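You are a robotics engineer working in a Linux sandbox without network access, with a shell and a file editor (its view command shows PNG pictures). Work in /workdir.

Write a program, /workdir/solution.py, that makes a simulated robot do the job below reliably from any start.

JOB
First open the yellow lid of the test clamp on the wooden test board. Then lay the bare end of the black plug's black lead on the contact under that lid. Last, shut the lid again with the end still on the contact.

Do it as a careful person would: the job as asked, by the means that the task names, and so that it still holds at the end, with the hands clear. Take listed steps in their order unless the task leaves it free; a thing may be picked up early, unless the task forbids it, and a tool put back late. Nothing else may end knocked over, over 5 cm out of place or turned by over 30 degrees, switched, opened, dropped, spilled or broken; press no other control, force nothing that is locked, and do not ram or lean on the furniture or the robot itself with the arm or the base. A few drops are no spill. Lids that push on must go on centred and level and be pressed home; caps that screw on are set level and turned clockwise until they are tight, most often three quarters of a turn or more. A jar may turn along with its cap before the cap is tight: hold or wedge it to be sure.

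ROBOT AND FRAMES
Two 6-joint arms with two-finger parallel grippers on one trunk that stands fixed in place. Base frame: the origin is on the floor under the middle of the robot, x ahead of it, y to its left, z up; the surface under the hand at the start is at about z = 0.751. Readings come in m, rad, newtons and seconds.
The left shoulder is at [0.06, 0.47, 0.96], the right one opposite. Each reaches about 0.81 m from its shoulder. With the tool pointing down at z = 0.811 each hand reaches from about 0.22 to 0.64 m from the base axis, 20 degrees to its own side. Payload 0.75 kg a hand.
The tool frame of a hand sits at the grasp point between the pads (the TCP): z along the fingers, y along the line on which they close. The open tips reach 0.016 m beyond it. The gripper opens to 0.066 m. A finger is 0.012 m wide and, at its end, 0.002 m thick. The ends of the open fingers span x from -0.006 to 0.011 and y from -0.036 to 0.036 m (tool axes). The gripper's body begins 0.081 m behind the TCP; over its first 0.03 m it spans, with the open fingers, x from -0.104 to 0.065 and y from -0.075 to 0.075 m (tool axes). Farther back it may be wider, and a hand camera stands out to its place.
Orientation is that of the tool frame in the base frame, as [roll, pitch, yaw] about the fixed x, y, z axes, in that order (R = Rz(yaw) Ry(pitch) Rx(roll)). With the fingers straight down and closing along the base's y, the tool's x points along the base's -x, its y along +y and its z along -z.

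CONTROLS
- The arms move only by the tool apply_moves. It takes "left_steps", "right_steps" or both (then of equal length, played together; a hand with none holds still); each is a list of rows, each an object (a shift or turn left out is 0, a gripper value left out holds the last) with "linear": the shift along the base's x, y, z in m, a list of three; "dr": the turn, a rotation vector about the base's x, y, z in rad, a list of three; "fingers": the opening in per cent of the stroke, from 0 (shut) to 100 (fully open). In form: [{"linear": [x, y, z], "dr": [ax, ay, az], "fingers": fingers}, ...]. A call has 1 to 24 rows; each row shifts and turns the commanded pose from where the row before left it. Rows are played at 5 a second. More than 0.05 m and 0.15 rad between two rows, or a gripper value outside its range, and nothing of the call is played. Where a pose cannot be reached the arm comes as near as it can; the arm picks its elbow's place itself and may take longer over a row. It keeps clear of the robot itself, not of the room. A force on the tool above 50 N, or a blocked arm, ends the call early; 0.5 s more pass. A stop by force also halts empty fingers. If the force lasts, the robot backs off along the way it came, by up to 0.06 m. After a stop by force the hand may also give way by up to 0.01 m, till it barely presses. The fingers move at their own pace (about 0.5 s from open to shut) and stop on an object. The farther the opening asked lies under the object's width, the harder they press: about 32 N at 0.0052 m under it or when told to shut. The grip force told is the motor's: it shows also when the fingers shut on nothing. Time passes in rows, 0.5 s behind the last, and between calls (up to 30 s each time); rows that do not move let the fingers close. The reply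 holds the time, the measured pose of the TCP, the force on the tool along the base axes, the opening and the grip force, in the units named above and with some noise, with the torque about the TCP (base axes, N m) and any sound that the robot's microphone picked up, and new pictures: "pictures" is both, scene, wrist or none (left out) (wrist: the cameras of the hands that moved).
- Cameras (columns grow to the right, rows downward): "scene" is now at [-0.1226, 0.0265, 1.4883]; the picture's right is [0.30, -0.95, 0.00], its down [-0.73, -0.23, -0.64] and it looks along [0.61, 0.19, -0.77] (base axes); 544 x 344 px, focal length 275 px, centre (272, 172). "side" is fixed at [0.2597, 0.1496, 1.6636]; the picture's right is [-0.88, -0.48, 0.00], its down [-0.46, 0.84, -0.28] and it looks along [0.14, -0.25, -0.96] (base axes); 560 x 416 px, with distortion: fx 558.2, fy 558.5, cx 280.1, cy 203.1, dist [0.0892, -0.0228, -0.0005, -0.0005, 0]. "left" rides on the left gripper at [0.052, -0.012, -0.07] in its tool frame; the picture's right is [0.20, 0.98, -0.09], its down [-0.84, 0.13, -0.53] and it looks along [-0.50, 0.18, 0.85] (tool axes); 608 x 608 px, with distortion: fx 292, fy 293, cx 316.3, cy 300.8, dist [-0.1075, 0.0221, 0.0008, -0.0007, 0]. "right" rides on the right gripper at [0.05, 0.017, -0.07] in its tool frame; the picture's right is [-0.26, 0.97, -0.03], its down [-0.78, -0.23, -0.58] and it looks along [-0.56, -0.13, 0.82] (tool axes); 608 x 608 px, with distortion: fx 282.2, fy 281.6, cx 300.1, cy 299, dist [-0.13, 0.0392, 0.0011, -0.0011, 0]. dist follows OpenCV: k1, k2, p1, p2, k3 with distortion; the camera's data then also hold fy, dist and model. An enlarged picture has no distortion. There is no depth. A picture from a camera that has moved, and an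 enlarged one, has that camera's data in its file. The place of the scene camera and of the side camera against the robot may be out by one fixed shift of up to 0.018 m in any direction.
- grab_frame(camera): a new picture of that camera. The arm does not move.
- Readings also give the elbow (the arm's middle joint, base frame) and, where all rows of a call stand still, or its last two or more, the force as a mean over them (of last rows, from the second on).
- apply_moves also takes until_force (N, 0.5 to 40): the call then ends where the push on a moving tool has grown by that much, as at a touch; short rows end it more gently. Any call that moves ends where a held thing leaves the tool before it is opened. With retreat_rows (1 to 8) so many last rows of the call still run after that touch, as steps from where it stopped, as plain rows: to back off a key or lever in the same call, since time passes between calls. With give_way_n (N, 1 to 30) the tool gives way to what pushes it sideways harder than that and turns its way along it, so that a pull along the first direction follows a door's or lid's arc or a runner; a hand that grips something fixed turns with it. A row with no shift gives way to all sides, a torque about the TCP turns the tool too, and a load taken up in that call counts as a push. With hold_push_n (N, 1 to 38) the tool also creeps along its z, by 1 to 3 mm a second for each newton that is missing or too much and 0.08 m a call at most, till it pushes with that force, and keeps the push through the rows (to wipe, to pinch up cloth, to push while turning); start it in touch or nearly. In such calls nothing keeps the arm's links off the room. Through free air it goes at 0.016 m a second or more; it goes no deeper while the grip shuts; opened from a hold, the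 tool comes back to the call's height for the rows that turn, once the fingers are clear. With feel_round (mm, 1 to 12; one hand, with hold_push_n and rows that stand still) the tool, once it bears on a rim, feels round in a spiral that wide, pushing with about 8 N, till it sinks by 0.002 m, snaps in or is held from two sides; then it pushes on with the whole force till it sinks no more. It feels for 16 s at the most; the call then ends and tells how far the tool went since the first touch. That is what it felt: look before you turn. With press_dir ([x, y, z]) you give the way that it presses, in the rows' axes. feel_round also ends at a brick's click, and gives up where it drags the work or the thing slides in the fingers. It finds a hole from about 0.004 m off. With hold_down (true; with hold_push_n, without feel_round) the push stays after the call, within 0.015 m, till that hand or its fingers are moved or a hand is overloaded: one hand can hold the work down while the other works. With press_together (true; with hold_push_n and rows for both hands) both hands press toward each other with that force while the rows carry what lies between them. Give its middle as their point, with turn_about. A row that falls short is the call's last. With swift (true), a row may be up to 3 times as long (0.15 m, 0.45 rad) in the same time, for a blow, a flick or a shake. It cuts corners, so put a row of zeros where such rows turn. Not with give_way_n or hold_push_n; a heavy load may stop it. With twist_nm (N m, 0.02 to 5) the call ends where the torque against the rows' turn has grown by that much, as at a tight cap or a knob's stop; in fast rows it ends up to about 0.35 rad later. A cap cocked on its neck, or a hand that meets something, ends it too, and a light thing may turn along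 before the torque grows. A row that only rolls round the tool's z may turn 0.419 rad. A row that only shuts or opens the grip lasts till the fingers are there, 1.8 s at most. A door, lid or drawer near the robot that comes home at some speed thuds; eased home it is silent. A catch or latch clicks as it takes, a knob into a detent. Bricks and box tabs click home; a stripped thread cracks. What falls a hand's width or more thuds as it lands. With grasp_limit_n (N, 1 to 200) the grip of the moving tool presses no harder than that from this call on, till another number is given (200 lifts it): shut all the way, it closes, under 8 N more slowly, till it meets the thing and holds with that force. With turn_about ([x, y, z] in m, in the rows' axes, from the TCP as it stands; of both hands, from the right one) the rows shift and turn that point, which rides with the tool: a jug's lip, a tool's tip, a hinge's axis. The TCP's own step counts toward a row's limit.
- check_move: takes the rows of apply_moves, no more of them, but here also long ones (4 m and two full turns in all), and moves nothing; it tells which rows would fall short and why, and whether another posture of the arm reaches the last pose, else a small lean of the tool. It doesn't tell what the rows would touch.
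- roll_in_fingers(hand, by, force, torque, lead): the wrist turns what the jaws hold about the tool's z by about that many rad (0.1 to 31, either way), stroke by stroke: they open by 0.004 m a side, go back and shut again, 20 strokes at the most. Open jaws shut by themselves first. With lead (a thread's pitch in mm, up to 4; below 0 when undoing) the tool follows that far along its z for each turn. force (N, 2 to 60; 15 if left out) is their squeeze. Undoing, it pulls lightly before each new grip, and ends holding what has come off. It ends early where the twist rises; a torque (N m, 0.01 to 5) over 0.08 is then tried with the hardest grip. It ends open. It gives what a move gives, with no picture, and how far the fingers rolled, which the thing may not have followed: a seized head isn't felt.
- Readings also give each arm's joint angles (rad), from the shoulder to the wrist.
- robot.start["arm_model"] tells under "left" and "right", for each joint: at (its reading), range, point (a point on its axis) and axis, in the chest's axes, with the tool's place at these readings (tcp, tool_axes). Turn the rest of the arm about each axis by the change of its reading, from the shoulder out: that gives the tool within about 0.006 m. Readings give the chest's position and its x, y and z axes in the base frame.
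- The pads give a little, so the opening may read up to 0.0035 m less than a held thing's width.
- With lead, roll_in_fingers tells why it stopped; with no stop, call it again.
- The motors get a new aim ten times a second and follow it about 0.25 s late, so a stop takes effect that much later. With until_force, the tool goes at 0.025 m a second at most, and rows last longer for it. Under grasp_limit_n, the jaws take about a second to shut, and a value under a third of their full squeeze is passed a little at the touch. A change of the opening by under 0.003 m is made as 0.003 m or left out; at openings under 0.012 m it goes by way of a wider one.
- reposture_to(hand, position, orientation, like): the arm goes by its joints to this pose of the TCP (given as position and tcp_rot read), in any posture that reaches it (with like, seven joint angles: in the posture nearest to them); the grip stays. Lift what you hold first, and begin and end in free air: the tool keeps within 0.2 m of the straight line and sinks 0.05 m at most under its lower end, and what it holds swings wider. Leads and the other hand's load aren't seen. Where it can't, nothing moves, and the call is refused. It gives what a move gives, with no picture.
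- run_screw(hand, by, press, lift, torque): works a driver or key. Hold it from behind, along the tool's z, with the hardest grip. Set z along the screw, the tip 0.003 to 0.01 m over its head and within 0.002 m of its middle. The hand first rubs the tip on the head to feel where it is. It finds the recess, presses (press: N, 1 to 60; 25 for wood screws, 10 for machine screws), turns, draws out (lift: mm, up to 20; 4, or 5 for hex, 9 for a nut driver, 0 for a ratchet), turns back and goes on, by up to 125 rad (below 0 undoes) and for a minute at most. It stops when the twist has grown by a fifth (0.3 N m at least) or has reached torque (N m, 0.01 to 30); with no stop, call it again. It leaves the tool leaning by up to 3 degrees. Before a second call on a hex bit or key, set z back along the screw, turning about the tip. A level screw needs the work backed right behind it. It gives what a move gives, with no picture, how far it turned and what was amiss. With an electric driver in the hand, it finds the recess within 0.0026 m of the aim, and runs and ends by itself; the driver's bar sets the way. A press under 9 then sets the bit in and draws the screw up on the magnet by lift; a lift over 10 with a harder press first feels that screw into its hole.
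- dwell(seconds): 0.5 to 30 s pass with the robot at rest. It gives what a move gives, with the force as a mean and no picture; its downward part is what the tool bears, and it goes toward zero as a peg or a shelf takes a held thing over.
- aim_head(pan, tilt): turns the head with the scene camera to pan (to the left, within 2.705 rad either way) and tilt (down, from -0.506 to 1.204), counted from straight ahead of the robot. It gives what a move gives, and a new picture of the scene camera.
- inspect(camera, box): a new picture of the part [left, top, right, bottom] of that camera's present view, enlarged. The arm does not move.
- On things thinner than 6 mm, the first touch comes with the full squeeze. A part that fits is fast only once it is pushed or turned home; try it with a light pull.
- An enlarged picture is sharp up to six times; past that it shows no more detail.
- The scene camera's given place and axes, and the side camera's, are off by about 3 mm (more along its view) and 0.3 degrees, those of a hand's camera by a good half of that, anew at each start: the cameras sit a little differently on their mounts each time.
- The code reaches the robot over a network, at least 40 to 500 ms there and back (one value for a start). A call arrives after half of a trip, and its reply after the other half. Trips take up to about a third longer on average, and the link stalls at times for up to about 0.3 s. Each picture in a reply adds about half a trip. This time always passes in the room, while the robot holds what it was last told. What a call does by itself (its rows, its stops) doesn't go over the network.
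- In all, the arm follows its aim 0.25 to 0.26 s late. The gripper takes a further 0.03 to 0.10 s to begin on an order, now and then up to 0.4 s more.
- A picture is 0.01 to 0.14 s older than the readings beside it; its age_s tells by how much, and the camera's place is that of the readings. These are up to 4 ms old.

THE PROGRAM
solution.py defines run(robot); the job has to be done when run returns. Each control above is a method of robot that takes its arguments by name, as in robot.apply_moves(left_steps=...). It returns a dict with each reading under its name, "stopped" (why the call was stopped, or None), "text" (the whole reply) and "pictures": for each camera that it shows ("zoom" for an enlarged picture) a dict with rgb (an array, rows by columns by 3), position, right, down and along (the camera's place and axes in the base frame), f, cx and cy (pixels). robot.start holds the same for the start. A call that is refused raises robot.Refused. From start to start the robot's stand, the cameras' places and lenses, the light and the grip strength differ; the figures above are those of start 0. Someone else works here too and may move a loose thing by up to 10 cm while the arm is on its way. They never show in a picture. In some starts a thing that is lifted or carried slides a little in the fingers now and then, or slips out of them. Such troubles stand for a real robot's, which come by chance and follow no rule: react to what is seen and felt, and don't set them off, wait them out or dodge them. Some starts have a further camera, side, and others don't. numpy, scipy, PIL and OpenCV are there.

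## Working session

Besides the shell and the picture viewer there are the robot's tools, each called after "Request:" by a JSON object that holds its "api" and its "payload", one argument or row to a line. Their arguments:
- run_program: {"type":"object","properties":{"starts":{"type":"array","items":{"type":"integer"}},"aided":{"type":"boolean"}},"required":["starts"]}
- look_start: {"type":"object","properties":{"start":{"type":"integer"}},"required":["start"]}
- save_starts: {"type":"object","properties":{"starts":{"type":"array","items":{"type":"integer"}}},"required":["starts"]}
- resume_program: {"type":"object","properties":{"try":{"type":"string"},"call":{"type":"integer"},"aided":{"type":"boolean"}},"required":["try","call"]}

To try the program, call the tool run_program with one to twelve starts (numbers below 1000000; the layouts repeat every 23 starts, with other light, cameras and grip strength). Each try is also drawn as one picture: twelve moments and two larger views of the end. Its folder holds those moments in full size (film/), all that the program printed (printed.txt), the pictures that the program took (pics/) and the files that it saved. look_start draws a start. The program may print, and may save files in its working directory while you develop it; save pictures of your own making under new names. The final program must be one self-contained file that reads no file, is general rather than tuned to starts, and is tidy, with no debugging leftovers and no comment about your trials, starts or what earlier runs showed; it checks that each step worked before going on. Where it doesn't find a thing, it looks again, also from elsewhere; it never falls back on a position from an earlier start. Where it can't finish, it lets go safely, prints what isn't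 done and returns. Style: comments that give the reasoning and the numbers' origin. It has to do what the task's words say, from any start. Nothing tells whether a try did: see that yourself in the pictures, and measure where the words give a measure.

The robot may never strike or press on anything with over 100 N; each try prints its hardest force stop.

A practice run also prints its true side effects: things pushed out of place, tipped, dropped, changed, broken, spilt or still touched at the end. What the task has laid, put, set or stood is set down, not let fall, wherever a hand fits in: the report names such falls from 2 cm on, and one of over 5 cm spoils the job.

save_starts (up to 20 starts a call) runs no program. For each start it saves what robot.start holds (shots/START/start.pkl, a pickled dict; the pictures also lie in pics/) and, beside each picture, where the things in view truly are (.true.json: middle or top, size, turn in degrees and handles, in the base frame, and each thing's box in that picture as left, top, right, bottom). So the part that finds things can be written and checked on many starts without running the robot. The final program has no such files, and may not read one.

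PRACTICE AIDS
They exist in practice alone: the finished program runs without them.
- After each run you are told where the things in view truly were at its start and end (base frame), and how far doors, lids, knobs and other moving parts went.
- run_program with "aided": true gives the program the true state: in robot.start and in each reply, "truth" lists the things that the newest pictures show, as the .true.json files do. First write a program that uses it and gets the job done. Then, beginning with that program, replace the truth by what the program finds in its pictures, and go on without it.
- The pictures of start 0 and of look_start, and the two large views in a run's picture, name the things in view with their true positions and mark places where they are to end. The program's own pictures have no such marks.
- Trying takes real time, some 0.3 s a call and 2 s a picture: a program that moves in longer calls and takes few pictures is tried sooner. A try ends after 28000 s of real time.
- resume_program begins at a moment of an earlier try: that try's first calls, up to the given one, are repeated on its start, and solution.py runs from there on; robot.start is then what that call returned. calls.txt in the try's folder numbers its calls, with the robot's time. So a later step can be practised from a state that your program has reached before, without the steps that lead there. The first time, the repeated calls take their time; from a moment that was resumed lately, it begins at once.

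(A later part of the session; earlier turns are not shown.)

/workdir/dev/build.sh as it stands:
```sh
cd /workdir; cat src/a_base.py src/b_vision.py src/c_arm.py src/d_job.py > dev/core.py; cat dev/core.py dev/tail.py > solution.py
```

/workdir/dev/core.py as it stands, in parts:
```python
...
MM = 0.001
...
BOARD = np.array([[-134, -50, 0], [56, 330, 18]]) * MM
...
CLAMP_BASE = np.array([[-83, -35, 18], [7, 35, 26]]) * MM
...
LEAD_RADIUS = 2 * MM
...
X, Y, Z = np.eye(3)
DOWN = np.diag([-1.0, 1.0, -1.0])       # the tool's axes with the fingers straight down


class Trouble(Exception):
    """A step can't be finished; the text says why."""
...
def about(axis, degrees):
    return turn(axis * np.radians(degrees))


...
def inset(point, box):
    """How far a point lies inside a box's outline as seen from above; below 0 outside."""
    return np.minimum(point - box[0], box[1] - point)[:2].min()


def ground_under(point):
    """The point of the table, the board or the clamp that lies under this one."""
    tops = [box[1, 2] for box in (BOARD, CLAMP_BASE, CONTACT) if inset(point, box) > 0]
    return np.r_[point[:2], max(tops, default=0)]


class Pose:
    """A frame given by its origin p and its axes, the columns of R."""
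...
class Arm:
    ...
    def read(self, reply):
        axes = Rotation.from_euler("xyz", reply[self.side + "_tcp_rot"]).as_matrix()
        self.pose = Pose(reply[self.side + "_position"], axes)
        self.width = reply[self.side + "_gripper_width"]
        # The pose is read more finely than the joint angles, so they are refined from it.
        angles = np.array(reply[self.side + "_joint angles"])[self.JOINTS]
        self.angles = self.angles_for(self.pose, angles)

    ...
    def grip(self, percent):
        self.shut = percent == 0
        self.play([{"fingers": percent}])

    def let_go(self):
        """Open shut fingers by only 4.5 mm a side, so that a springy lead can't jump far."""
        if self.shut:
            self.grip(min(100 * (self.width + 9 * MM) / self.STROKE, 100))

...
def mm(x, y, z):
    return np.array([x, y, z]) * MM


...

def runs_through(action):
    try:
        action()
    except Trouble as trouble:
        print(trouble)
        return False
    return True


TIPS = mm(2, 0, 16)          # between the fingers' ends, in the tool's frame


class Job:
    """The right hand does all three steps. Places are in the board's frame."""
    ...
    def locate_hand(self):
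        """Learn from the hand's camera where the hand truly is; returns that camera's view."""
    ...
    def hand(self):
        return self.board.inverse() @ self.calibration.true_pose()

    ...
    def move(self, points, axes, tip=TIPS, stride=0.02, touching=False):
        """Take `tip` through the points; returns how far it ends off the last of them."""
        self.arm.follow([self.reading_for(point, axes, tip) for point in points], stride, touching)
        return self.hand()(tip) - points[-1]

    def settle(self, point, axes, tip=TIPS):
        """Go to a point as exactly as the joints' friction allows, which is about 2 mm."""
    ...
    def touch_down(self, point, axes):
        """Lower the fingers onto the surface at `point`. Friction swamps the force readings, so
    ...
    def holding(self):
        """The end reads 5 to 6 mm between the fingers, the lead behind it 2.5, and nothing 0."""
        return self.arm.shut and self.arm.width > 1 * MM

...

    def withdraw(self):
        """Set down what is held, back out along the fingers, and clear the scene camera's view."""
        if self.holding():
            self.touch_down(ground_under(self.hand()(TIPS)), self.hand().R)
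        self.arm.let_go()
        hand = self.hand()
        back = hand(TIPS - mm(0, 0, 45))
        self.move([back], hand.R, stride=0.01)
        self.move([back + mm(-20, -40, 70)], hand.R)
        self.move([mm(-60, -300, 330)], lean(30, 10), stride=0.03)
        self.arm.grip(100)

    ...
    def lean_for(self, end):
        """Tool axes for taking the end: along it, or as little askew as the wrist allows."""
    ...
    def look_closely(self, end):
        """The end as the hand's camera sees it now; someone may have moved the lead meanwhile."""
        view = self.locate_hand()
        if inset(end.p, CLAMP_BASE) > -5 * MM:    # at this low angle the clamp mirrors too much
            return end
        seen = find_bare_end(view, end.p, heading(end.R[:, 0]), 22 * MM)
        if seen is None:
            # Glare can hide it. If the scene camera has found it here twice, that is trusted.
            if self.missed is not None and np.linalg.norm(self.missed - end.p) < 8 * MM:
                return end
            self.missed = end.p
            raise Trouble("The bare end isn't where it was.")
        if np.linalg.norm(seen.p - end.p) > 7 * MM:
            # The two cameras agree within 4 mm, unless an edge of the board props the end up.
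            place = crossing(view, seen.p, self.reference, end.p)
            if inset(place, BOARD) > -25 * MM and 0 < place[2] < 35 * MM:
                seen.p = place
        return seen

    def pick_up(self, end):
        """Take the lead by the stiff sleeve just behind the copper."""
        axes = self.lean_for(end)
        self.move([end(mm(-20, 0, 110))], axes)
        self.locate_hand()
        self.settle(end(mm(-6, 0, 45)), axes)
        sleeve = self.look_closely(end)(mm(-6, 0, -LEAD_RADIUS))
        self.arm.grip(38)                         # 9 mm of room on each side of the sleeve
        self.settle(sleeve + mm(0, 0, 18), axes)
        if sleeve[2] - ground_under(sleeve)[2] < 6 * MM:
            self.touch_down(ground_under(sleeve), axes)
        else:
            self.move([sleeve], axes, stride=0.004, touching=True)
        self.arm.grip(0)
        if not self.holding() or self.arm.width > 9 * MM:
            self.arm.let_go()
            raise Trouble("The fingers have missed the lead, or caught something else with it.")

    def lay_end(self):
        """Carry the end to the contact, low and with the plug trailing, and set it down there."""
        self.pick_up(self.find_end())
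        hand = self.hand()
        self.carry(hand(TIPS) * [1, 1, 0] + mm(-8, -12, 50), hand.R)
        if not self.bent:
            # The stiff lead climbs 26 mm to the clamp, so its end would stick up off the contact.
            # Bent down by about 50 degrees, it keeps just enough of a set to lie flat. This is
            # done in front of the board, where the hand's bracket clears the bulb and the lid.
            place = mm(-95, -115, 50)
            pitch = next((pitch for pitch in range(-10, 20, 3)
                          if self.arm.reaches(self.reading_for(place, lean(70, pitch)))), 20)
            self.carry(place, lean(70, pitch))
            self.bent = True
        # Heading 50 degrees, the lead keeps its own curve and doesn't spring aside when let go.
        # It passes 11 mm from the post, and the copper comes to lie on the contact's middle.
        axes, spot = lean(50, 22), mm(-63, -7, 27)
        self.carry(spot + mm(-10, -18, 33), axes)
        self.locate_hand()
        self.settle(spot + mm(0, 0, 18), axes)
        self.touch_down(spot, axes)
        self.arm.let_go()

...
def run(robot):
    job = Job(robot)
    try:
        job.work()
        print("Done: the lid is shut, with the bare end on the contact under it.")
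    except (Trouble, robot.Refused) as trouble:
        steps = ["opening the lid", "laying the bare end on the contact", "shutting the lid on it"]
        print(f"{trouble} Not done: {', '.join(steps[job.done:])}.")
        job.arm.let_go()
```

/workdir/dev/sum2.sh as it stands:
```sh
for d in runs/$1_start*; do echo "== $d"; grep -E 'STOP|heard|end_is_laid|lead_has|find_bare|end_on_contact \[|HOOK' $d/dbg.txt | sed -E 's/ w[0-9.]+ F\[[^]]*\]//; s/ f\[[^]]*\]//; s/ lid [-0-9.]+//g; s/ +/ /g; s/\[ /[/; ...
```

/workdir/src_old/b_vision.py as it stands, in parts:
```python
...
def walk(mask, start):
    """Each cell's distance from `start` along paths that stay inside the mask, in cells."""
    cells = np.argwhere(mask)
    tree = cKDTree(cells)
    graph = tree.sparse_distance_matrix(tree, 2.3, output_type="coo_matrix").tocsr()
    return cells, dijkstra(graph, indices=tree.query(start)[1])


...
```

Request:
{"api": "run_program", "payload": {
  "starts": [112,113,246,239],
  "aided": true
}}

```text
start 112: the program ran to its end; ended at 451 s after 202 calls; force stops 0; side effects: black lead end was let fall 2 cm into its place; picture: runs/025_start112/film.png
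truly, at the start (base frame, m): test clamp lid middle [0.416, -0.072, 0.802], turned to 15.8 degrees (shut 0.0, open 100.0); black lead end middle [0.51, -0.215, 0.756], turned 15.0 degrees; test clamp contact top [0.4, -0.071, 0.781], turned -96.0 degrees; blackened bulb middle [0.428, 0.037, 0.843], turned -96.0 degrees; black plug lead middle [0.422, -0.289, 0.757]; black plug middle [0.373, -0.411, 0.761], turned 174.0 degrees; breaker switch middle [0.437, 0.207, 0.824], turned to -28.0 degrees (shut -28.0, open 28.0); white lead end middle [0.466, 0.311, 0.756], turned -104.0 degrees; white plug middle [0.414, 0.359, 0.761], turned 174.0 degrees
truly, at the end (base frame, m): test clamp lid middle [0.465, -0.077, 0.826], turned to 95.2 degrees (shut 0.0, open 100.0); black lead end middle [0.374, -0.097, 0.783], turned 47.0 degrees; test clamp contact top [0.4, -0.071, 0.781], turned -96.0 degrees; black plug middle [0.36, -0.335, 0.761], turned -158.0 degrees; black plug lead middle [0.341, -0.205, 0.765]; breaker switch middle [0.437, 0.207, 0.824], turned to -28.0 degrees (shut -28.0, open 28.0); white plug middle [0.414, 0.359, 0.761], turned 174.0 degrees; white plug lead middle [0.462, 0.428, 0.757]; white lead end middle [0.466, 0.311, 0.756], turned -104.0 degrees
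truly, parts that move: test clamp lid turns from 0 (shut) to 100 (open) degrees: 15.8 at the start, 15.8 to 95.2 on the way, 95.2 at the end; breaker switch turns from -28 (shut) to 28 (open) degrees: -28 at the start, -28 to -28 on the way, -28 at the end
The lead has slipped out of the fingers.
The lead has slipped out of the fingers.
The lead has slipped out of the fingers.
The fingers have missed the lead, or caught something else with it.
The fingers have missed the lead, or caught something else with it.
The fingers have missed the lead, or caught something else with it.
The fingers have missed the lead, or caught something else with it.
The fingers have missed the lead, or caught something else with it.
The bare end doesn't come to lie on the contact. Not done: laying the bare end on the contact, shutting the lid on it.

start 113: the program ran to its end; ended at 361 s after 165 calls; force stops 0; side effects: none; picture: runs/025_start113/film.png
truly, at the start (base frame, m): test clamp lid middle [0.482, -0.002, 0.803], turned to 13.2 degrees (shut 0.0, open 100.0); black lead end middle [0.599, -0.127, 0.759], turned 24.0 degrees; test clamp contact top [0.466, -0.003, 0.784], turned -86.0 degrees; blackened bulb middle [0.476, 0.108, 0.846], turned -86.0 degrees; breaker switch middle [0.458, 0.278, 0.826], turned to -28.0 degrees (shut -28.0, open 28.0); black plug lead middle [0.524, -0.215, 0.76]; black plug middle [0.496, -0.342, 0.764], turned -176.0 degrees; white plug middle [0.411, 0.424, 0.764], turned -176.0 degrees
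truly, at the end (base frame, m): test clamp lid middle [0.479, -0.002, 0.794], turned to 0.1 degrees (shut 0.0, open 100.0); black lead end middle [0.463, 0.0, 0.786], turned 49.0 degrees; test clamp contact top [0.466, -0.003, 0.784], turned -86.0 degrees; black plug middle [0.47, -0.232, 0.764], turned -146.0 degrees; breaker switch middle [0.458, 0.278, 0.826], turned to -28.0 degrees (shut -28.0, open 28.0); black plug lead middle [0.435, -0.108, 0.77]; white plug middle [0.411, 0.424, 0.764], turned -176.0 degrees; blackened bulb middle [0.476, 0.108, 0.846], turned -86.0 degrees; white plug lead middle [0.447, 0.5, 0.76]
truly, parts that move: test clamp lid turns from 0 (shut) to 100 (open) degrees: 13.2 at the start, 0.1 to 97 on the way, 0.1 at the end; breaker switch turns from -28 (shut) to 28 (open) degrees: -28 at the start, -28 to -28 on the way, -28 at the end
The lead has slipped out of the fingers.
The lead has slipped out of the fingers.
The lead has slipped out of the fingers.
Done: the lid is shut, with the bare end on the contact under it.

start 246: the program ran to its end; ended at 469 s after 200 calls; force stops 0; side effects: none; picture: runs/025_start246/film.png
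truly, at the start (base frame, m): test clamp lid middle [0.466, 0.02, 0.789], turned to 14.8 degrees (shut 0.0, open 100.0); black lead end middle [0.585, -0.103, 0.743], turned 25.0 degrees; test clamp contact top [0.45, 0.019, 0.768], turned -85.0 degrees; blackened bulb middle [0.458, 0.13, 0.83], turned -85.0 degrees; breaker switch middle [0.437, 0.299, 0.81], turned to -28.0 degrees (shut -28.0, open 28.0); black plug lead middle [0.512, -0.192, 0.744]; black plug middle [0.486, -0.32, 0.748], turned -175.0 degrees; white lead end middle [0.446, 0.406, 0.743], turned -93.0 degrees; white plug middle [0.387, 0.444, 0.748], turned -175.0 degrees
truly, at the end (base frame, m): test clamp lid middle [0.463, 0.02, 0.778], turned to 0.2 degrees (shut 0.0, open 100.0); black lead end middle [0.448, 0.02, 0.77], turned 48.0 degrees; test clamp contact top [0.45, 0.019, 0.768], turned -85.0 degrees; black plug middle [0.456, -0.211, 0.748], turned -144.0 degrees; breaker switch middle [0.437, 0.299, 0.81], turned to -28.0 degrees (shut -28.0, open 28.0); black plug lead middle [0.419, -0.088, 0.755]; white plug middle [0.387, 0.444, 0.748], turned -175.0 degrees; blackened bulb middle [0.458, 0.13, 0.83], turned -85.0 degrees; white lead end middle [0.446, 0.406, 0.743], turned -93.0 degrees; white plug lead middle [0.421, 0.521, 0.744]
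truly, parts that move: test clamp lid turns from 0 (shut) to 100 (open) degrees: 14.8 at the start, 0.1 to 98.2 on the way, 0.2 at the end; breaker switch turns from -28 (shut) to 28 (open) degrees: -28 at the start, -28 to -28 on the way, -28 at the end
The lead has slipped out of the fingers.
The lead has slipped out of the fingers.
The lead has slipped out of the fingers.
The fingers have missed the lead, or caught something else with it.
The lead has slipped out of the fingers.
Done: the lid is shut, with the bare end on the contact under it.

start 239: the program ran to its end; ended at 402 s after 193 calls; force stops 0; side effects: none; picture: runs/025_start239/film.png
truly, at the start (base frame, m): test clamp lid middle [0.475, -0.089, 0.786], turned to -0.0 degrees (shut 0.0, open 100.0); black lead end middle [0.578, -0.229, 0.751], turned 17.0 degrees; test clamp contact top [0.462, -0.088, 0.776], turned -93.0 degrees; blackened bulb middle [0.486, 0.02, 0.838], turned -93.0 degrees; breaker switch middle [0.489, 0.191, 0.818], turned to -28.0 degrees (shut -28.0, open 28.0); black plug lead middle [0.493, -0.306, 0.752]; black plug middle [0.449, -0.429, 0.756], turned 177.0 degrees; white lead end middle [0.514, 0.295, 0.751], turned -101.0 degrees; white plug middle [0.46, 0.342, 0.756], turned 177.0 degrees
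truly, at the end (base frame, m): test clamp lid middle [0.475, -0.089, 0.786], turned to 0.1 degrees (shut 0.0, open 100.0); black lead end middle [0.459, -0.086, 0.778], turned 45.0 degrees; test clamp contact top [0.462, -0.088, 0.776], turned -93.0 degrees; black plug middle [0.432, -0.323, 0.756], turned -162.0 degrees; black plug lead middle [0.42, -0.192, 0.762]; breaker switch middle [0.489, 0.191, 0.818], turned to -28.0 degrees (shut -28.0, open 28.0); white plug middle [0.46, 0.342, 0.756], turned 177.0 degrees; white plug lead middle [0.506, 0.412, 0.752]
truly, parts that move: test clamp lid turns from 0 (shut) to 100 (open) degrees: -0 at the start, -0 to 96.5 on the way, 0.1 at the end; breaker switch turns from -28 (shut) to 28 (open) degrees: -28 at the start, -28 to -28 on the way, -28 at the end
The lead has slipped out of the fingers.
The lead has slipped out of the fingers.
The lead has slipped out of the fingers.
The fingers have missed the lead, or caught something else with it.
The fingers have missed the lead, or caught something else with it.
Done: the lid is shut, with the bare end on the contact under it.
```

```bash
cd /workdir && cp dev/core.py solution.py; for s in 112 246 239; do echo == $s; awk '/HOOK drop 4/{f=1} f' runs/025_start$s/dbg.txt | grep -B2 -E ' grip w([0-9]|1[0-3])\.' | grep -v '^--' | sed -E 's/ lid [0-9.]+//; s/ +/ /g; s/\.([] ])/\1/g' | cut -c1-120 | head -24; done
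```

```text
== 112
#85 HOOK drop 4 w0.0 F[-11 -13 2] end [-75 -31 29] 51 7 rear 28
#86 move [-79 -37 60] off [-1.4 1.4 1.6] w0.0 F[12 13 -6] end [-75 -31 29] 51 7 rear 28
#87 grip w10.0 F[11 13 -6] end [-75 -31 29] 51 7 rear 28
#104 move [-79 -31 21] off [ 0.1 -2.3 1.9] w24.0 F[-15 -18 19] end [-75 -31 29] 51 7 rear 28
#105 move [-79 -31 18] off [ 0.2 -2.3 4.8] w24.0 F[-20 -25 26] end [-75 -31 29] 51 7 rear 28
#107 grip w13.6 F[-1 1 2] end [-78 -29 29] 54 9 rear 28
== 246
== 239
#91 HOOK drop 4 w0.0 F[0 0 1] end [-74 -24 29] 49 7 rear 28
#92 move [-79 -37 60] off [-0.3 1.7 2.2] w0.0 F[13 10 -6] end [-74 -24 29] 49 7 rear 28
#93 grip w9.9 F[3 3 1] end [-74 -24 29] 49 7 rear 28
#153 move [-80 -28 24] off [0.8 0.8 1.7] w24.6 F[-9 -7 9] end [-74 -24 29] 49 7 rear 28
#154 move [-80 -28 21] off [1.1 0.9 4.5] w24.6 F[-14 -11 14] end [-74 -24 29] 49 7 rear 28
#156 grip w5.4 F[-1 -4 3] end [-74 -21 30] 61 3 rear 29
```

```bash
cd /workdir && f(){ awk -v a=$2 -v b=$3 '{n=substr($1,2)+0} n>=a&&n<=b' runs/025_start$1/dbg.txt | grep -vE 'locate_|lid_angle|end_on_contact None|follow_line|-300\. ' | sed -E 's/ lid [0-9.]+//; s/ +/ /g; s/\.([] ])/\1/g; s/ rear.*//' | cut -c1-110; }; f 112 96 126; echo; f 239 103 116; echo; sh dev/sum2.sh 025 | grep -A1 246; grep -E ' grip w([0-9]|1[0-3])\.' runs/025_start246/dbg.txt | sed -E 's/ lid [0-9.]+//; s/ +/ /g' | tail -12
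```

```text
#96 move [-79 -31 74] off [ 1.8 1.4 -0.4] w66.0 F[ -8 -10 6] end [-75 -31 29] 51 7
#98 grip w25.4 F[ -7 -11 5] end [-75 -31 29] 51 7
#99 move [-79 -31 47] off [-0 -0.4 0.3] w25.4 F[0 2 4] end [-75 -31 29] 51 7
#100 move [-79 -31 33] off [-0.4 -0.9 -1 ] w25.4 F[ 0 -2 5] end [-75 -31 29] 51 7
#101 move [-79 -31 30] off [ 0.6 -1.9 -1.1] w25.4 F[ 0 -3 4] end [-75 -31 29] 51 7
#102 move [-79 -31 27] off [ 0.3 -3 -1.3] w25.4 F[-2 -5 6] end [-75 -31 29] 51 7
#103 move [-79 -31 24] off [ 0.3 -2.9 -0.7] w25.2 F[ -6 -11 10] end [-75 -31 29] 51 7
#104 move [-79 -31 21] off [ 0.1 -2.3 1.9] w24.0 F[-15 -18 19] end [-75 -31 29] 51 7
#105 move [-79 -31 18] off [ 0.2 -2.3 4.8] w24.0 F[-20 -25 26] end [-75 -31 29] 51 7
#107 grip w13.6 F[-1 1 2] end [-78 -29 29] 54 9
#108 grip w22.4 F[ 0 1 -2] end [-78 -29 29] 54 9
#109 move [-103 -51 59] off [-1.6 1.6 3.4] w22.4 F[ 9 11 -10] end [-78 -29 29] 54 9
#110 move [-123 -91 129] off [ 1.2 -0.6 0.3] w22.4 F[ 8 12 -4] end [-78 -29 29] 54 9
#112 grip w66.0 F[-11 -4 -11] end [-78 -29 29] 54 9
#115 move [-89 -41 139] off [ 1.9 -1 -1.2] w66.0 F[ -7 -12 3] end [-78 -29 29] 54 9
#117 move [-80 -31 74] off [0.5 1.6 2.8] w66.0 F[ -7 -10 7] end [-78 -29 29] 54 9
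#118 move [-80 -31 74] off [ 0.7 -1.3 -1.2] w66.0 F[0 3 5] end [-78 -29 29] 54 9
#120 grip w25.6 F[-3 -2 4] end [-78 -29 29] 54 9
#121 move [-80 -31 47] off [-1.9 -0.3 -1.7] w25.6 F[-5 -6 6] end [-78 -29 29] 54 9
#122 move [-80 -31 47] off [2.6 0.7 3 ] w25.6 F[ 7 10 -8] end [-78 -29 29] 54 9
#123 move [-80 -31 47] off [ 0.1 -0.9 -2 ] w25.6 F[1 2 3] end [-78 -29 29] 54 9
#124 move [-80 -31 33] off [-1.1 1 -0.8] w25.6 F[1 1 4] end [-78 -29 29] 54 9
#125 move [-80 -31 30] off [-1.3 0.9 -1.6] w25.6 F[ 1 -1 5] end [-78 -29 29] 54 9
#126 move [-80 -31 27] off [-1.5 0.8 -0.9] w25.6 F[ 0 -2 5] end [-78 -29 29] 54 9

#104 grip w25.3 F[-10 -8 4] end [-74 -24 29] 49 7
#105 move [-78 -28 47] off [-1.9 -1.6 -2 ] w25.3 F[ 0 -1 6] end [-74 -24 29] 49 7
#106 move [-78 -28 47] off [1.3 0.6 1.4] w25.3 F[-10 -7 5] end [-74 -24 29] 49 7
#107 move [-78 -28 33] off [ 3 -0.8 0.9] w25.3 F[-4 -4 6] end [-74 -24 29] 49 7
#108 move [-78 -28 30] off [ 2.6 -1.4 0.6] w25.3 F[-7 -7 8] end [-74 -24 29] 49 7
#109 move [-78 -28 27] off [ 3.5 -0.7 0.6] w25.3 F[-6 -5 7] end [-74 -24 29] 49 7
#110 move [-78 -28 24] off [ 3 -0.8 0.7] w25.3 F[-6 -6 7] end [-74 -24 29] 49 7
#111 move [-78 -28 21] off [ 3.7 -0.8 3.4] w24.8 F[ -9 -12 13] end [-74 -24 29] 49 7
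#113 grip w17.1 F[-3 -7 6] end [-74 -24 29] 49 7
#114 grip w26.1 F[-1 -3 -1] end [-74 -24 29] 49 7
#115 move [-90 -53 60] off [-1.3 0.9 2.1] w26.1 F[ 8 8 -9] end [-74 -24 29] 49 7
#116 move [-110 -93 130] off [ 1.7 -0.9 2 ] w26.1 F[10 8 -6] end [-74 -24 29] 49 7

== runs/025_start246
#23 bare [66 -134 2] 19;#29 bare [67 -134 2] 21;#36 held w5.3 end [70 -135 2] 20 1 rear 2;#41 drop 2 end [-82 -94 3] 62 8 rear 4;#49 bare [-83 -98 2] 61;#53 bare [-83 -95 2] 59;#60 held w5.3 end [-84 -94 3] 60 5 rear 3;#66 drop 3 end [-76 -51 20] 54 8 rear 19;#74 bare [-58 -55 2] 35;#78 bare [-74 -31 20] 67;#85 held w7.6 end [-76 -51 20] 54 7 rear 19;#93 bare [-59 -55 2] 32;#97 bare [-74 -31 20] 66;#111 bare [-58 -55 2] 32;#115 bare [-75 -31 20] 66;#122 held w8.7 end [-73 -48 21] 56 7 rear 20;#130 bare [-58 -54 2] 33;#135 bare [-87 -69 20] 57;#139 held w3.8 end [-67 -56 21] 34 13 rear 20;#154 onc [-48 13 29] 51;#155 laid False end [-47 16 30] 48 4 rear 31;#155 onc [-48 13 29] 51;#166 held w5.3 end [-44 14 30] 48 4 rear 31;#181 onc [-59 -1 29] 42;#182 laid True end [-57 2 29] 43 1 rear 29;#192 heard click;#200 lead_has_stayed True end [-57 2 29] 43 0 rear 29;
#43 grip w9.9 F[19 20 -5] end [-82 -94 3] 62 8 rear 4
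#60 grip w5.3 F[-1 -1 0] end [-84 -94 3] 60 5 rear 3
#66 grip w0.0 F[13 13 -7] end [-76 -51 20] 54 8 rear 19
#68 grip w9.9 F[-11 -12 3] end [-76 -51 20] 54 8 rear 19
#85 grip w7.6 F[-5 -2 1] end [-76 -51 20] 54 7 rear 19
#87 grip w9.9 F[ 7 12 -10] end [-76 -51 20] 54 7 rear 19
#104 grip w11.4 F[-1 -1 0] end [-75 -49 21] 56 7 rear 20
#122 grip w8.7 F[-5 -2 3] end [-73 -48 21] 56 7 rear 20
#124 grip w9.9 F[ 7 11 -10] end [-73 -48 21] 56 7 rear 20
#139 grip w3.8 F[-8 -8 9] end [-67 -56 21] 34 13 rear 20
#148 grip w12.5 F[-1 -1 -1] end [-47 16 30] 48 4 rear 31
#166 grip w5.3 F[-2 -3 0] end [-44 14 30] 48 4 rear 31
```

```bash
cd /workdir && python - <<'EOF'
p='src/d_job.py'; s=open(p).read()
s=s.replace('''def runs_through(action):''','''def grasp_place(end):
    """The lead's underside where it is best taken, and the height at which the fingers land there.

    That is the stiff sleeve 6 mm behind the copper, or farther back if the open fingers would
    straddle a corner of the clamp or the board there and pinch that instead.
    """
    for back in range(6, 31, 3):
        ground = np.array([[ground_under(end(mm(along - back, across, 0)))[2]
                            for across in range(-15, 16, 3)] for along in (-5, 0, 5)])
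        landing = ground[:, [0, -1]].max(1)
        if (ground.max(1) - landing).max() < 3 * MM:
            break
    return end(mm(-back, 0, 0)) - LEAD_RADIUS * Z, landing[1]


def runs_through(action):''')
s=s.replace('''        if inset(end.p, CLAMP_BASE) > -5 * MM:    # at this low angle the clamp mirrors too much
''','''        if end.p[2] > BOARD[1, 2]:                # the clamp's black and copper would mislead it
''')
old=s[s.index('''        """Take the lead by the stiff'''):s.index("    def lay_end")]
new='''        axes = self.lean_for(end)
        self.move([end(mm(-20, 0, 110))], axes)
        self.locate_hand()
        self.settle(end(mm(-6, 0, 45)), axes)
        place, landing = grasp_place(self.look_closely(end))
        self.arm.grip(38)                         # 9 mm of room on each side of the sleeve
        self.settle(place + mm(0, 0, 18), axes)
        if place[2] - landing < 6 * MM:
            self.touch_down(np.r_[place[:2], landing], axes)
        else:                                     # the leaning fingers reach 5 mm below their aim
            self.move([place + mm(0, 0, 2)], axes, stride=0.004, touching=True)
        self.arm.grip(0)
        if not self.holding() or self.arm.width > 7 * MM:
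            self.arm.let_go()
            raise Trouble("The fingers have missed the lead, or caught something else with it.")

'''
s=s.replace(old,new)
open(p,'w').write(s)
EOF
grep -h ' grip w[4-9]\.' runs/02[23]_*/dbg.txt runs/01[3478]_*/dbg.txt | sed -E 's/.* w([0-9.]+) .*/\1/' | sort -n | uniq -c | tr '\n' ' '
cat src/a_base.py src/b_vision.py src/c_arm.py src/d_job.py > dev/core.py; cat dev/core.py dev/hook.py dev/tail.py > solution.py; awk 'length>100' dev/core.py
python - <<'EOF'
import sys;sys.path.insert(0,'/workdir/dev')
from core import *
for p,h in(((66,-134,2),20),((-75,-28,28),50),((-68,-16,29),50),((-80,-51,20),50),((-60,-3,29),48),((-42,18,29),50)):
    a,b=grasp_place(Pose(mm(*p),about(Z,h)));print(p,(a/MM).round(),b/MM)
EOF
```

```text
      1 5.0       1 5.1      14 5.2      21 5.3       6 5.4       2 5.5       1 5.6 (66, -134, 2) [  60. -136.    0.] 0.0
(-75, -28, 28) [-85. -39.  26.] 18.0
(-68, -16, 29) [-72. -21.  27.] 26.0
(-80, -51, 20) [-84. -56.  18.] 18.0
(-60, -3, 29) [-64.  -7.  27.] 27.0
(-42, 18, 29) [-46.  13.  27.] 27.0
```

Request:
{"api": "run_program", "payload": {
  "starts": [112,246,239,233],
  "aided": true
}}

```text
start 112: the program ran to its end; ended at 373 s after 171 calls; force stops 0; side effects: none; picture: runs/026_start112/film.png
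truly, at the start (base frame, m): test clamp lid middle [0.416, -0.072, 0.802], turned to 15.8 degrees (shut 0.0, open 100.0); black lead end middle [0.51, -0.215, 0.756], turned 15.0 degrees; test clamp contact top [0.4, -0.071, 0.781], turned -96.0 degrees; blackened bulb middle [0.428, 0.037, 0.843], turned -96.0 degrees; black plug lead middle [0.422, -0.289, 0.757]; black plug middle [0.373, -0.411, 0.761], turned 174.0 degrees; breaker switch middle [0.437, 0.207, 0.824], turned to -28.0 degrees (shut -28.0, open 28.0); white lead end middle [0.466, 0.311, 0.756], turned -104.0 degrees; white plug middle [0.414, 0.359, 0.761], turned 174.0 degrees
truly, at the end (base frame, m): test clamp lid middle [0.413, -0.072, 0.792], turned to 0.8 degrees (shut 0.0, open 100.0); black lead end middle [0.398, -0.066, 0.783], turned 43.0 degrees; test clamp contact top [0.4, -0.071, 0.781], turned -96.0 degrees; black plug middle [0.368, -0.302, 0.761], turned -161.0 degrees; breaker switch middle [0.437, 0.207, 0.824], turned to -28.0 degrees (shut -28.0, open 28.0); black plug lead middle [0.356, -0.171, 0.768]; white plug middle [0.414, 0.359, 0.761], turned 174.0 degrees; white plug lead middle [0.462, 0.428, 0.757]; white lead end middle [0.466, 0.311, 0.756], turned -104.0 degrees
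truly, parts that move: test clamp lid turns from 0 (shut) to 100 (open) degrees: 15.8 at the start, 0.1 to 96.1 on the way, 0.8 at the end; breaker switch turns from -28 (shut) to 28 (open) degrees: -28 at the start, -28 to -28 on the way, -28 at the end
The lead has slipped out of the fingers.
The lead has slipped out of the fingers.
The lead has slipped out of the fingers.
Done: the lid is shut, with the bare end on the contact under it.

start 246: the program ran to its end; ended at 376 s after 168 calls; force stops 0; side effects: none; picture: runs/026_start246/film.png
truly, at the start (base frame, m): test clamp lid middle [0.466, 0.02, 0.789], turned to 14.8 degrees (shut 0.0, open 100.0); black lead end middle [0.585, -0.103, 0.743], turned 25.0 degrees; test clamp contact top [0.45, 0.019, 0.768], turned -85.0 degrees; blackened bulb middle [0.458, 0.13, 0.83], turned -85.0 degrees; breaker switch middle [0.437, 0.299, 0.81], turned to -28.0 degrees (shut -28.0, open 28.0); black plug lead middle [0.512, -0.192, 0.744]; black plug middle [0.486, -0.32, 0.748], turned -175.0 degrees; white lead end middle [0.446, 0.406, 0.743], turned -93.0 degrees; white plug middle [0.387, 0.444, 0.748], turned -175.0 degrees
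truly, at the end (base frame, m): test clamp lid middle [0.463, 0.02, 0.778], turned to 0.2 degrees (shut 0.0, open 100.0); black lead end middle [0.446, 0.019, 0.77], turned 47.0 degrees; test clamp contact top [0.45, 0.019, 0.768], turned -85.0 degrees; black plug middle [0.458, -0.211, 0.748], turned -143.0 degrees; breaker switch middle [0.437, 0.299, 0.81], turned to -28.0 degrees (shut -28.0, open 28.0); black plug lead middle [0.418, -0.089, 0.755]; white plug middle [0.387, 0.444, 0.748], turned -175.0 degrees; blackened bulb middle [0.458, 0.13, 0.83], turned -85.0 degrees; white lead end middle [0.446, 0.406, 0.743], turned -93.0 degrees; white plug lead middle [0.421, 0.521, 0.744]
truly, parts that move: test clamp lid turns from 0 (shut) to 100 (open) degrees: 14.8 at the start, 0.1 to 99.1 on the way, 0.2 at the end; breaker switch turns from -28 (shut) to 28 (open) degrees: -28 at the start, -28 to -28 on the way, -28 at the end
The lead has slipped out of the fingers.
The lead has slipped out of the fingers.
The lead has slipped out of the fingers.
Done: the lid is shut, with the bare end on the contact under it.

start 239: the program ran to its end; ended at 365 s after 179 calls; force stops 0; side effects: none; picture: runs/026_start239/film.png
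truly, at the start (base frame, m): test clamp lid middle [0.475, -0.089, 0.786], turned to -0.0 degrees (shut 0.0, open 100.0); black lead end middle [0.578, -0.229, 0.751], turned 17.0 degrees; test clamp contact top [0.462, -0.088, 0.776], turned -93.0 degrees; blackened bulb middle [0.486, 0.02, 0.838], turned -93.0 degrees; breaker switch middle [0.489, 0.191, 0.818], turned to -28.0 degrees (shut -28.0, open 28.0); black plug lead middle [0.493, -0.306, 0.752]; black plug middle [0.449, -0.429, 0.756], turned 177.0 degrees; white lead end middle [0.514, 0.295, 0.751], turned -101.0 degrees; white plug middle [0.46, 0.342, 0.756], turned 177.0 degrees
truly, at the end (base frame, m): test clamp lid middle [0.475, -0.089, 0.786], turned to 0.0 degrees (shut 0.0, open 100.0); black lead end middle [0.46, -0.085, 0.778], turned 40.0 degrees; test clamp contact top [0.462, -0.088, 0.776], turned -93.0 degrees; black plug middle [0.437, -0.315, 0.756], turned -152.0 degrees; black plug lead middle [0.416, -0.188, 0.763]; breaker switch middle [0.489, 0.191, 0.818], turned to -28.0 degrees (shut -28.0, open 28.0); white plug middle [0.46, 0.342, 0.756], turned 177.0 degrees; white plug lead middle [0.506, 0.412, 0.752]
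truly, parts that move: test clamp lid turns from 0 (shut) to 100 (open) degrees: -0 at the start, -0 to 95.9 on the way, 0 at the end; breaker switch turns from -28 (shut) to 28 (open) degrees: -28 at the start, -28 to -28 on the way, -28 at the end
The lead has slipped out of the fingers.
The lead has slipped out of the fingers.
The lead has slipped out of the fingers.
Done: the lid is shut, with the bare end on the contact under it.

start 233: the program ran to its end; ended at 395 s after 175 calls; force stops 0; side effects: black lead end was let fall 3 cm into its place; picture: runs/026_start233/film.png
truly, at the start (base frame, m): test clamp lid middle [0.457, 0.032, 0.795], turned to -0.0 degrees (shut 0.0, open 100.0); black lead end middle [0.584, -0.087, 0.76], turned 27.0 degrees; test clamp contact top [0.445, 0.03, 0.785], turned -83.0 degrees; blackened bulb middle [0.448, 0.142, 0.847], turned -83.0 degrees; breaker switch middle [0.42, 0.31, 0.828], turned to -28.0 degrees (shut -28.0, open 28.0); black plug lead middle [0.514, -0.178, 0.761]; black plug middle [0.493, -0.307, 0.765], turned -173.0 degrees; white lead end middle [0.425, 0.417, 0.76], turned -91.0 degrees; white plug middle [0.365, 0.453, 0.765], turned -173.0 degrees
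truly, at the end (base frame, m): test clamp lid middle [0.457, 0.032, 0.795], turned to 0.0 degrees (shut 0.0, open 100.0); black lead end middle [0.447, 0.037, 0.787], turned 50.0 degrees; test clamp contact top [0.445, 0.03, 0.785], turned -83.0 degrees; breaker switch middle [0.42, 0.31, 0.828], turned to -28.0 degrees (shut -28.0, open 28.0); black plug middle [0.459, -0.195, 0.765], turned -145.0 degrees; white plug middle [0.365, 0.453, 0.765], turned -173.0 degrees; blackened bulb middle [0.448, 0.142, 0.847], turned -83.0 degrees; black plug lead middle [0.421, -0.072, 0.772]; white lead end middle [0.425, 0.417, 0.76], turned -91.0 degrees; white plug lead middle [0.396, 0.531, 0.761]
truly, parts that move: test clamp lid turns from 0 (shut) to 100 (open) degrees: -0 at the start, -0 to 96.6 on the way, 0 at the end; breaker switch turns from -28 (shut) to 28 (open) degrees: -28 at the start, -28 to -28 on the way, -28 at the end
The lead has slipped out of the fingers.
The lead has slipped out of the fingers.
The lead has slipped out of the fingers.
Done: the lid is shut, with the bare end on the contact under it.
```

```bash
cd /workdir && grep -B1 -E 'HOOK drop| grip w1[1-5]\.' runs/026_start233/dbg.txt | grep -v '^--' | sed -E 's/ F\[[^]]*\] lid [0-9.]+//; s/ +/ /g; s/ off \[[^]]*\]//' | cut -c1-90; grep -B3 'HOOK drop 4' runs/026_start233/dbg.txt | head -1 | cut -c1-140
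python - <<'EOF'
p='src/d_job.py'; s=open(p).read()
s=s.replace('''    def withdraw(self):
        """Set down what is held, back out along the fingers, and clear the scene camera's view."""
        if self.holding():
            self.touch_down(ground_under(self.hand()(TIPS)), self.hand().R)
        self.arm.let_go()
''','''    def set_down(self):
        """Let go, after lowering whatever is held onto what lies under it."""
        if self.holding():
            runs_through(lambda: self.touch_down(ground_under(self.hand()(TIPS)), self.hand().R))
        self.arm.let_go()

    def withdraw(self):
        """Back out along the empty fingers and clear the scene camera's view."""
        self.set_down()
''')
s=s.replace('''        job.arm.let_go()
''','''        runs_through(job.set_down)
''')
s=s.replace('''def runs_through(action):
''','''def runs_through(action):
    """Do an action and tell whether it ended without trouble; a trouble is printed."""
''')
s=s.replace('''    def pick_up(self, end):
''','''    def pick_up(self, end):
        """Come down in stages, looking at each, and check by the grip's width what is held."""
''')
s=s.replace('''TIPS = mm(2, 0, 16)          # between the fingers' ends, in the tool's frame


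''','')
open(p,'w').write(s)
p='src/a_base.py'; s=open(p).read()
s=s.replace('''DOWN = np.diag([-1.0, 1.0, -1.0])       # the tool's axes with the fingers straight down
''','''DOWN = np.diag([-1.0, 1.0, -1.0])       # the tool's axes with the fingers straight down
TIPS = np.array([2, 0, 16]) * MM        # between the fingers' ends, in the tool's frame
''')
open(p,'w').write(s)
EOF
cat src/a_base.py src/b_vision.py src/c_arm.py src/d_job.py > dev/core.py; cp dev/core.py solution.py; awk 'length>100' solution.py
python - <<'EOF'
import ast,re,collections
s=open('/workdir/solution.py').read();t=ast.parse(s)
names=[n.name for n in ast.walk(t) if isinstance(n,(ast.FunctionDef,ast.ClassDef))]+[n.id for n in ast.walk(t) if isinstance(n,ast.Name) and isinstance(n.ctx,ast.Store)]+[n.attr for n in ast.walk(t) if isinstance(n,ast.Attribute) and isinstance(n.ctx,ast.Store)]
print('used once:',[n for n in set(names) if len(re.findall(r'\b%s\b'%n,s))<2])
print(re.findall(r'.*(?:open\(|truth|pickle|trial|debug|\bruns? [0-9]|start [0-9]).*',s)); print(s.count('\n'), '\n\n\n\n' in s)
EOF
grep -n -B3 -A1 '^# -----' solution.py; tail -12 solution.py
```

```text
#41 grip w0.0 end [-88 -95 3] 60 7 rear 4
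#41 HOOK drop 2 w0.0 end [-88 -95 3] 60 7 rear 4
#66 grip w0.0 end [-74 -52 21] 51 8 rear 19
#66 HOOK drop 3 w0.0 end [-74 -52 21] 51 8 rear 19
#94 grip w0.0 end [-71 -25 30] 49 7 rear 29
#94 HOOK drop 4 w0.0 end [-71 -25 30] 49 7 rear 29
#118 move [-55. 7. 25.] w3.5 end [-40 27 29] 51 0 rear 29
#120 grip w12.5 end [-36 25 30] 47 7 rear 31
#147 move [-63. -7. 25.] w2.9 end [-53 6 29] 51 0 rear 29
#149 grip w11.9 end [-51 7 29] 43 0 rear 29
#91 move [-79. -37.  60.] off [ 0.1  0.3 -0.9] w5.2 F[-12 -17   2] lid 96.2 end [-73 -32  60] 50 12 rear 63
used once: ['__call__', '__matmul__']
['        if self.lid_is_open():', '    def lid_is_open(self):']
1063 False
43-    """A step can't be finished; the text says why."""
44-
45-
46:# ---------------------------------------------------------------------------------- geometry
47-
--
187-    return place
188-
189-
190:# ---------------------------------------------------------------------------------- seeing
191-
--
501-    return point + lines[:, 0] * np.linalg.lstsq(lines, other_point - point, rcond=None)[0][0]
502-
503-
504:# ---------------------------------------------------------------------------------- the arms
505-
--
683-        return read
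684-
685-
686:# ---------------------------------------------------------------------------------- the job
687-
        raise Trouble("The lid doesn't shut with the lead in place.")


def run(robot):
    job = Job(robot)
    try:
        job.work()
        print("Done: the lid is shut, with the bare end on the contact under it.")
    except (Trouble, robot.Refused) as trouble:
        steps = ["opening the lid", "laying the bare end on the contact", "shutting the lid on it"]
        print(f"{trouble} Not done: {', '.join(steps[job.done:])}.")
        runs_through(job.set_down)
```

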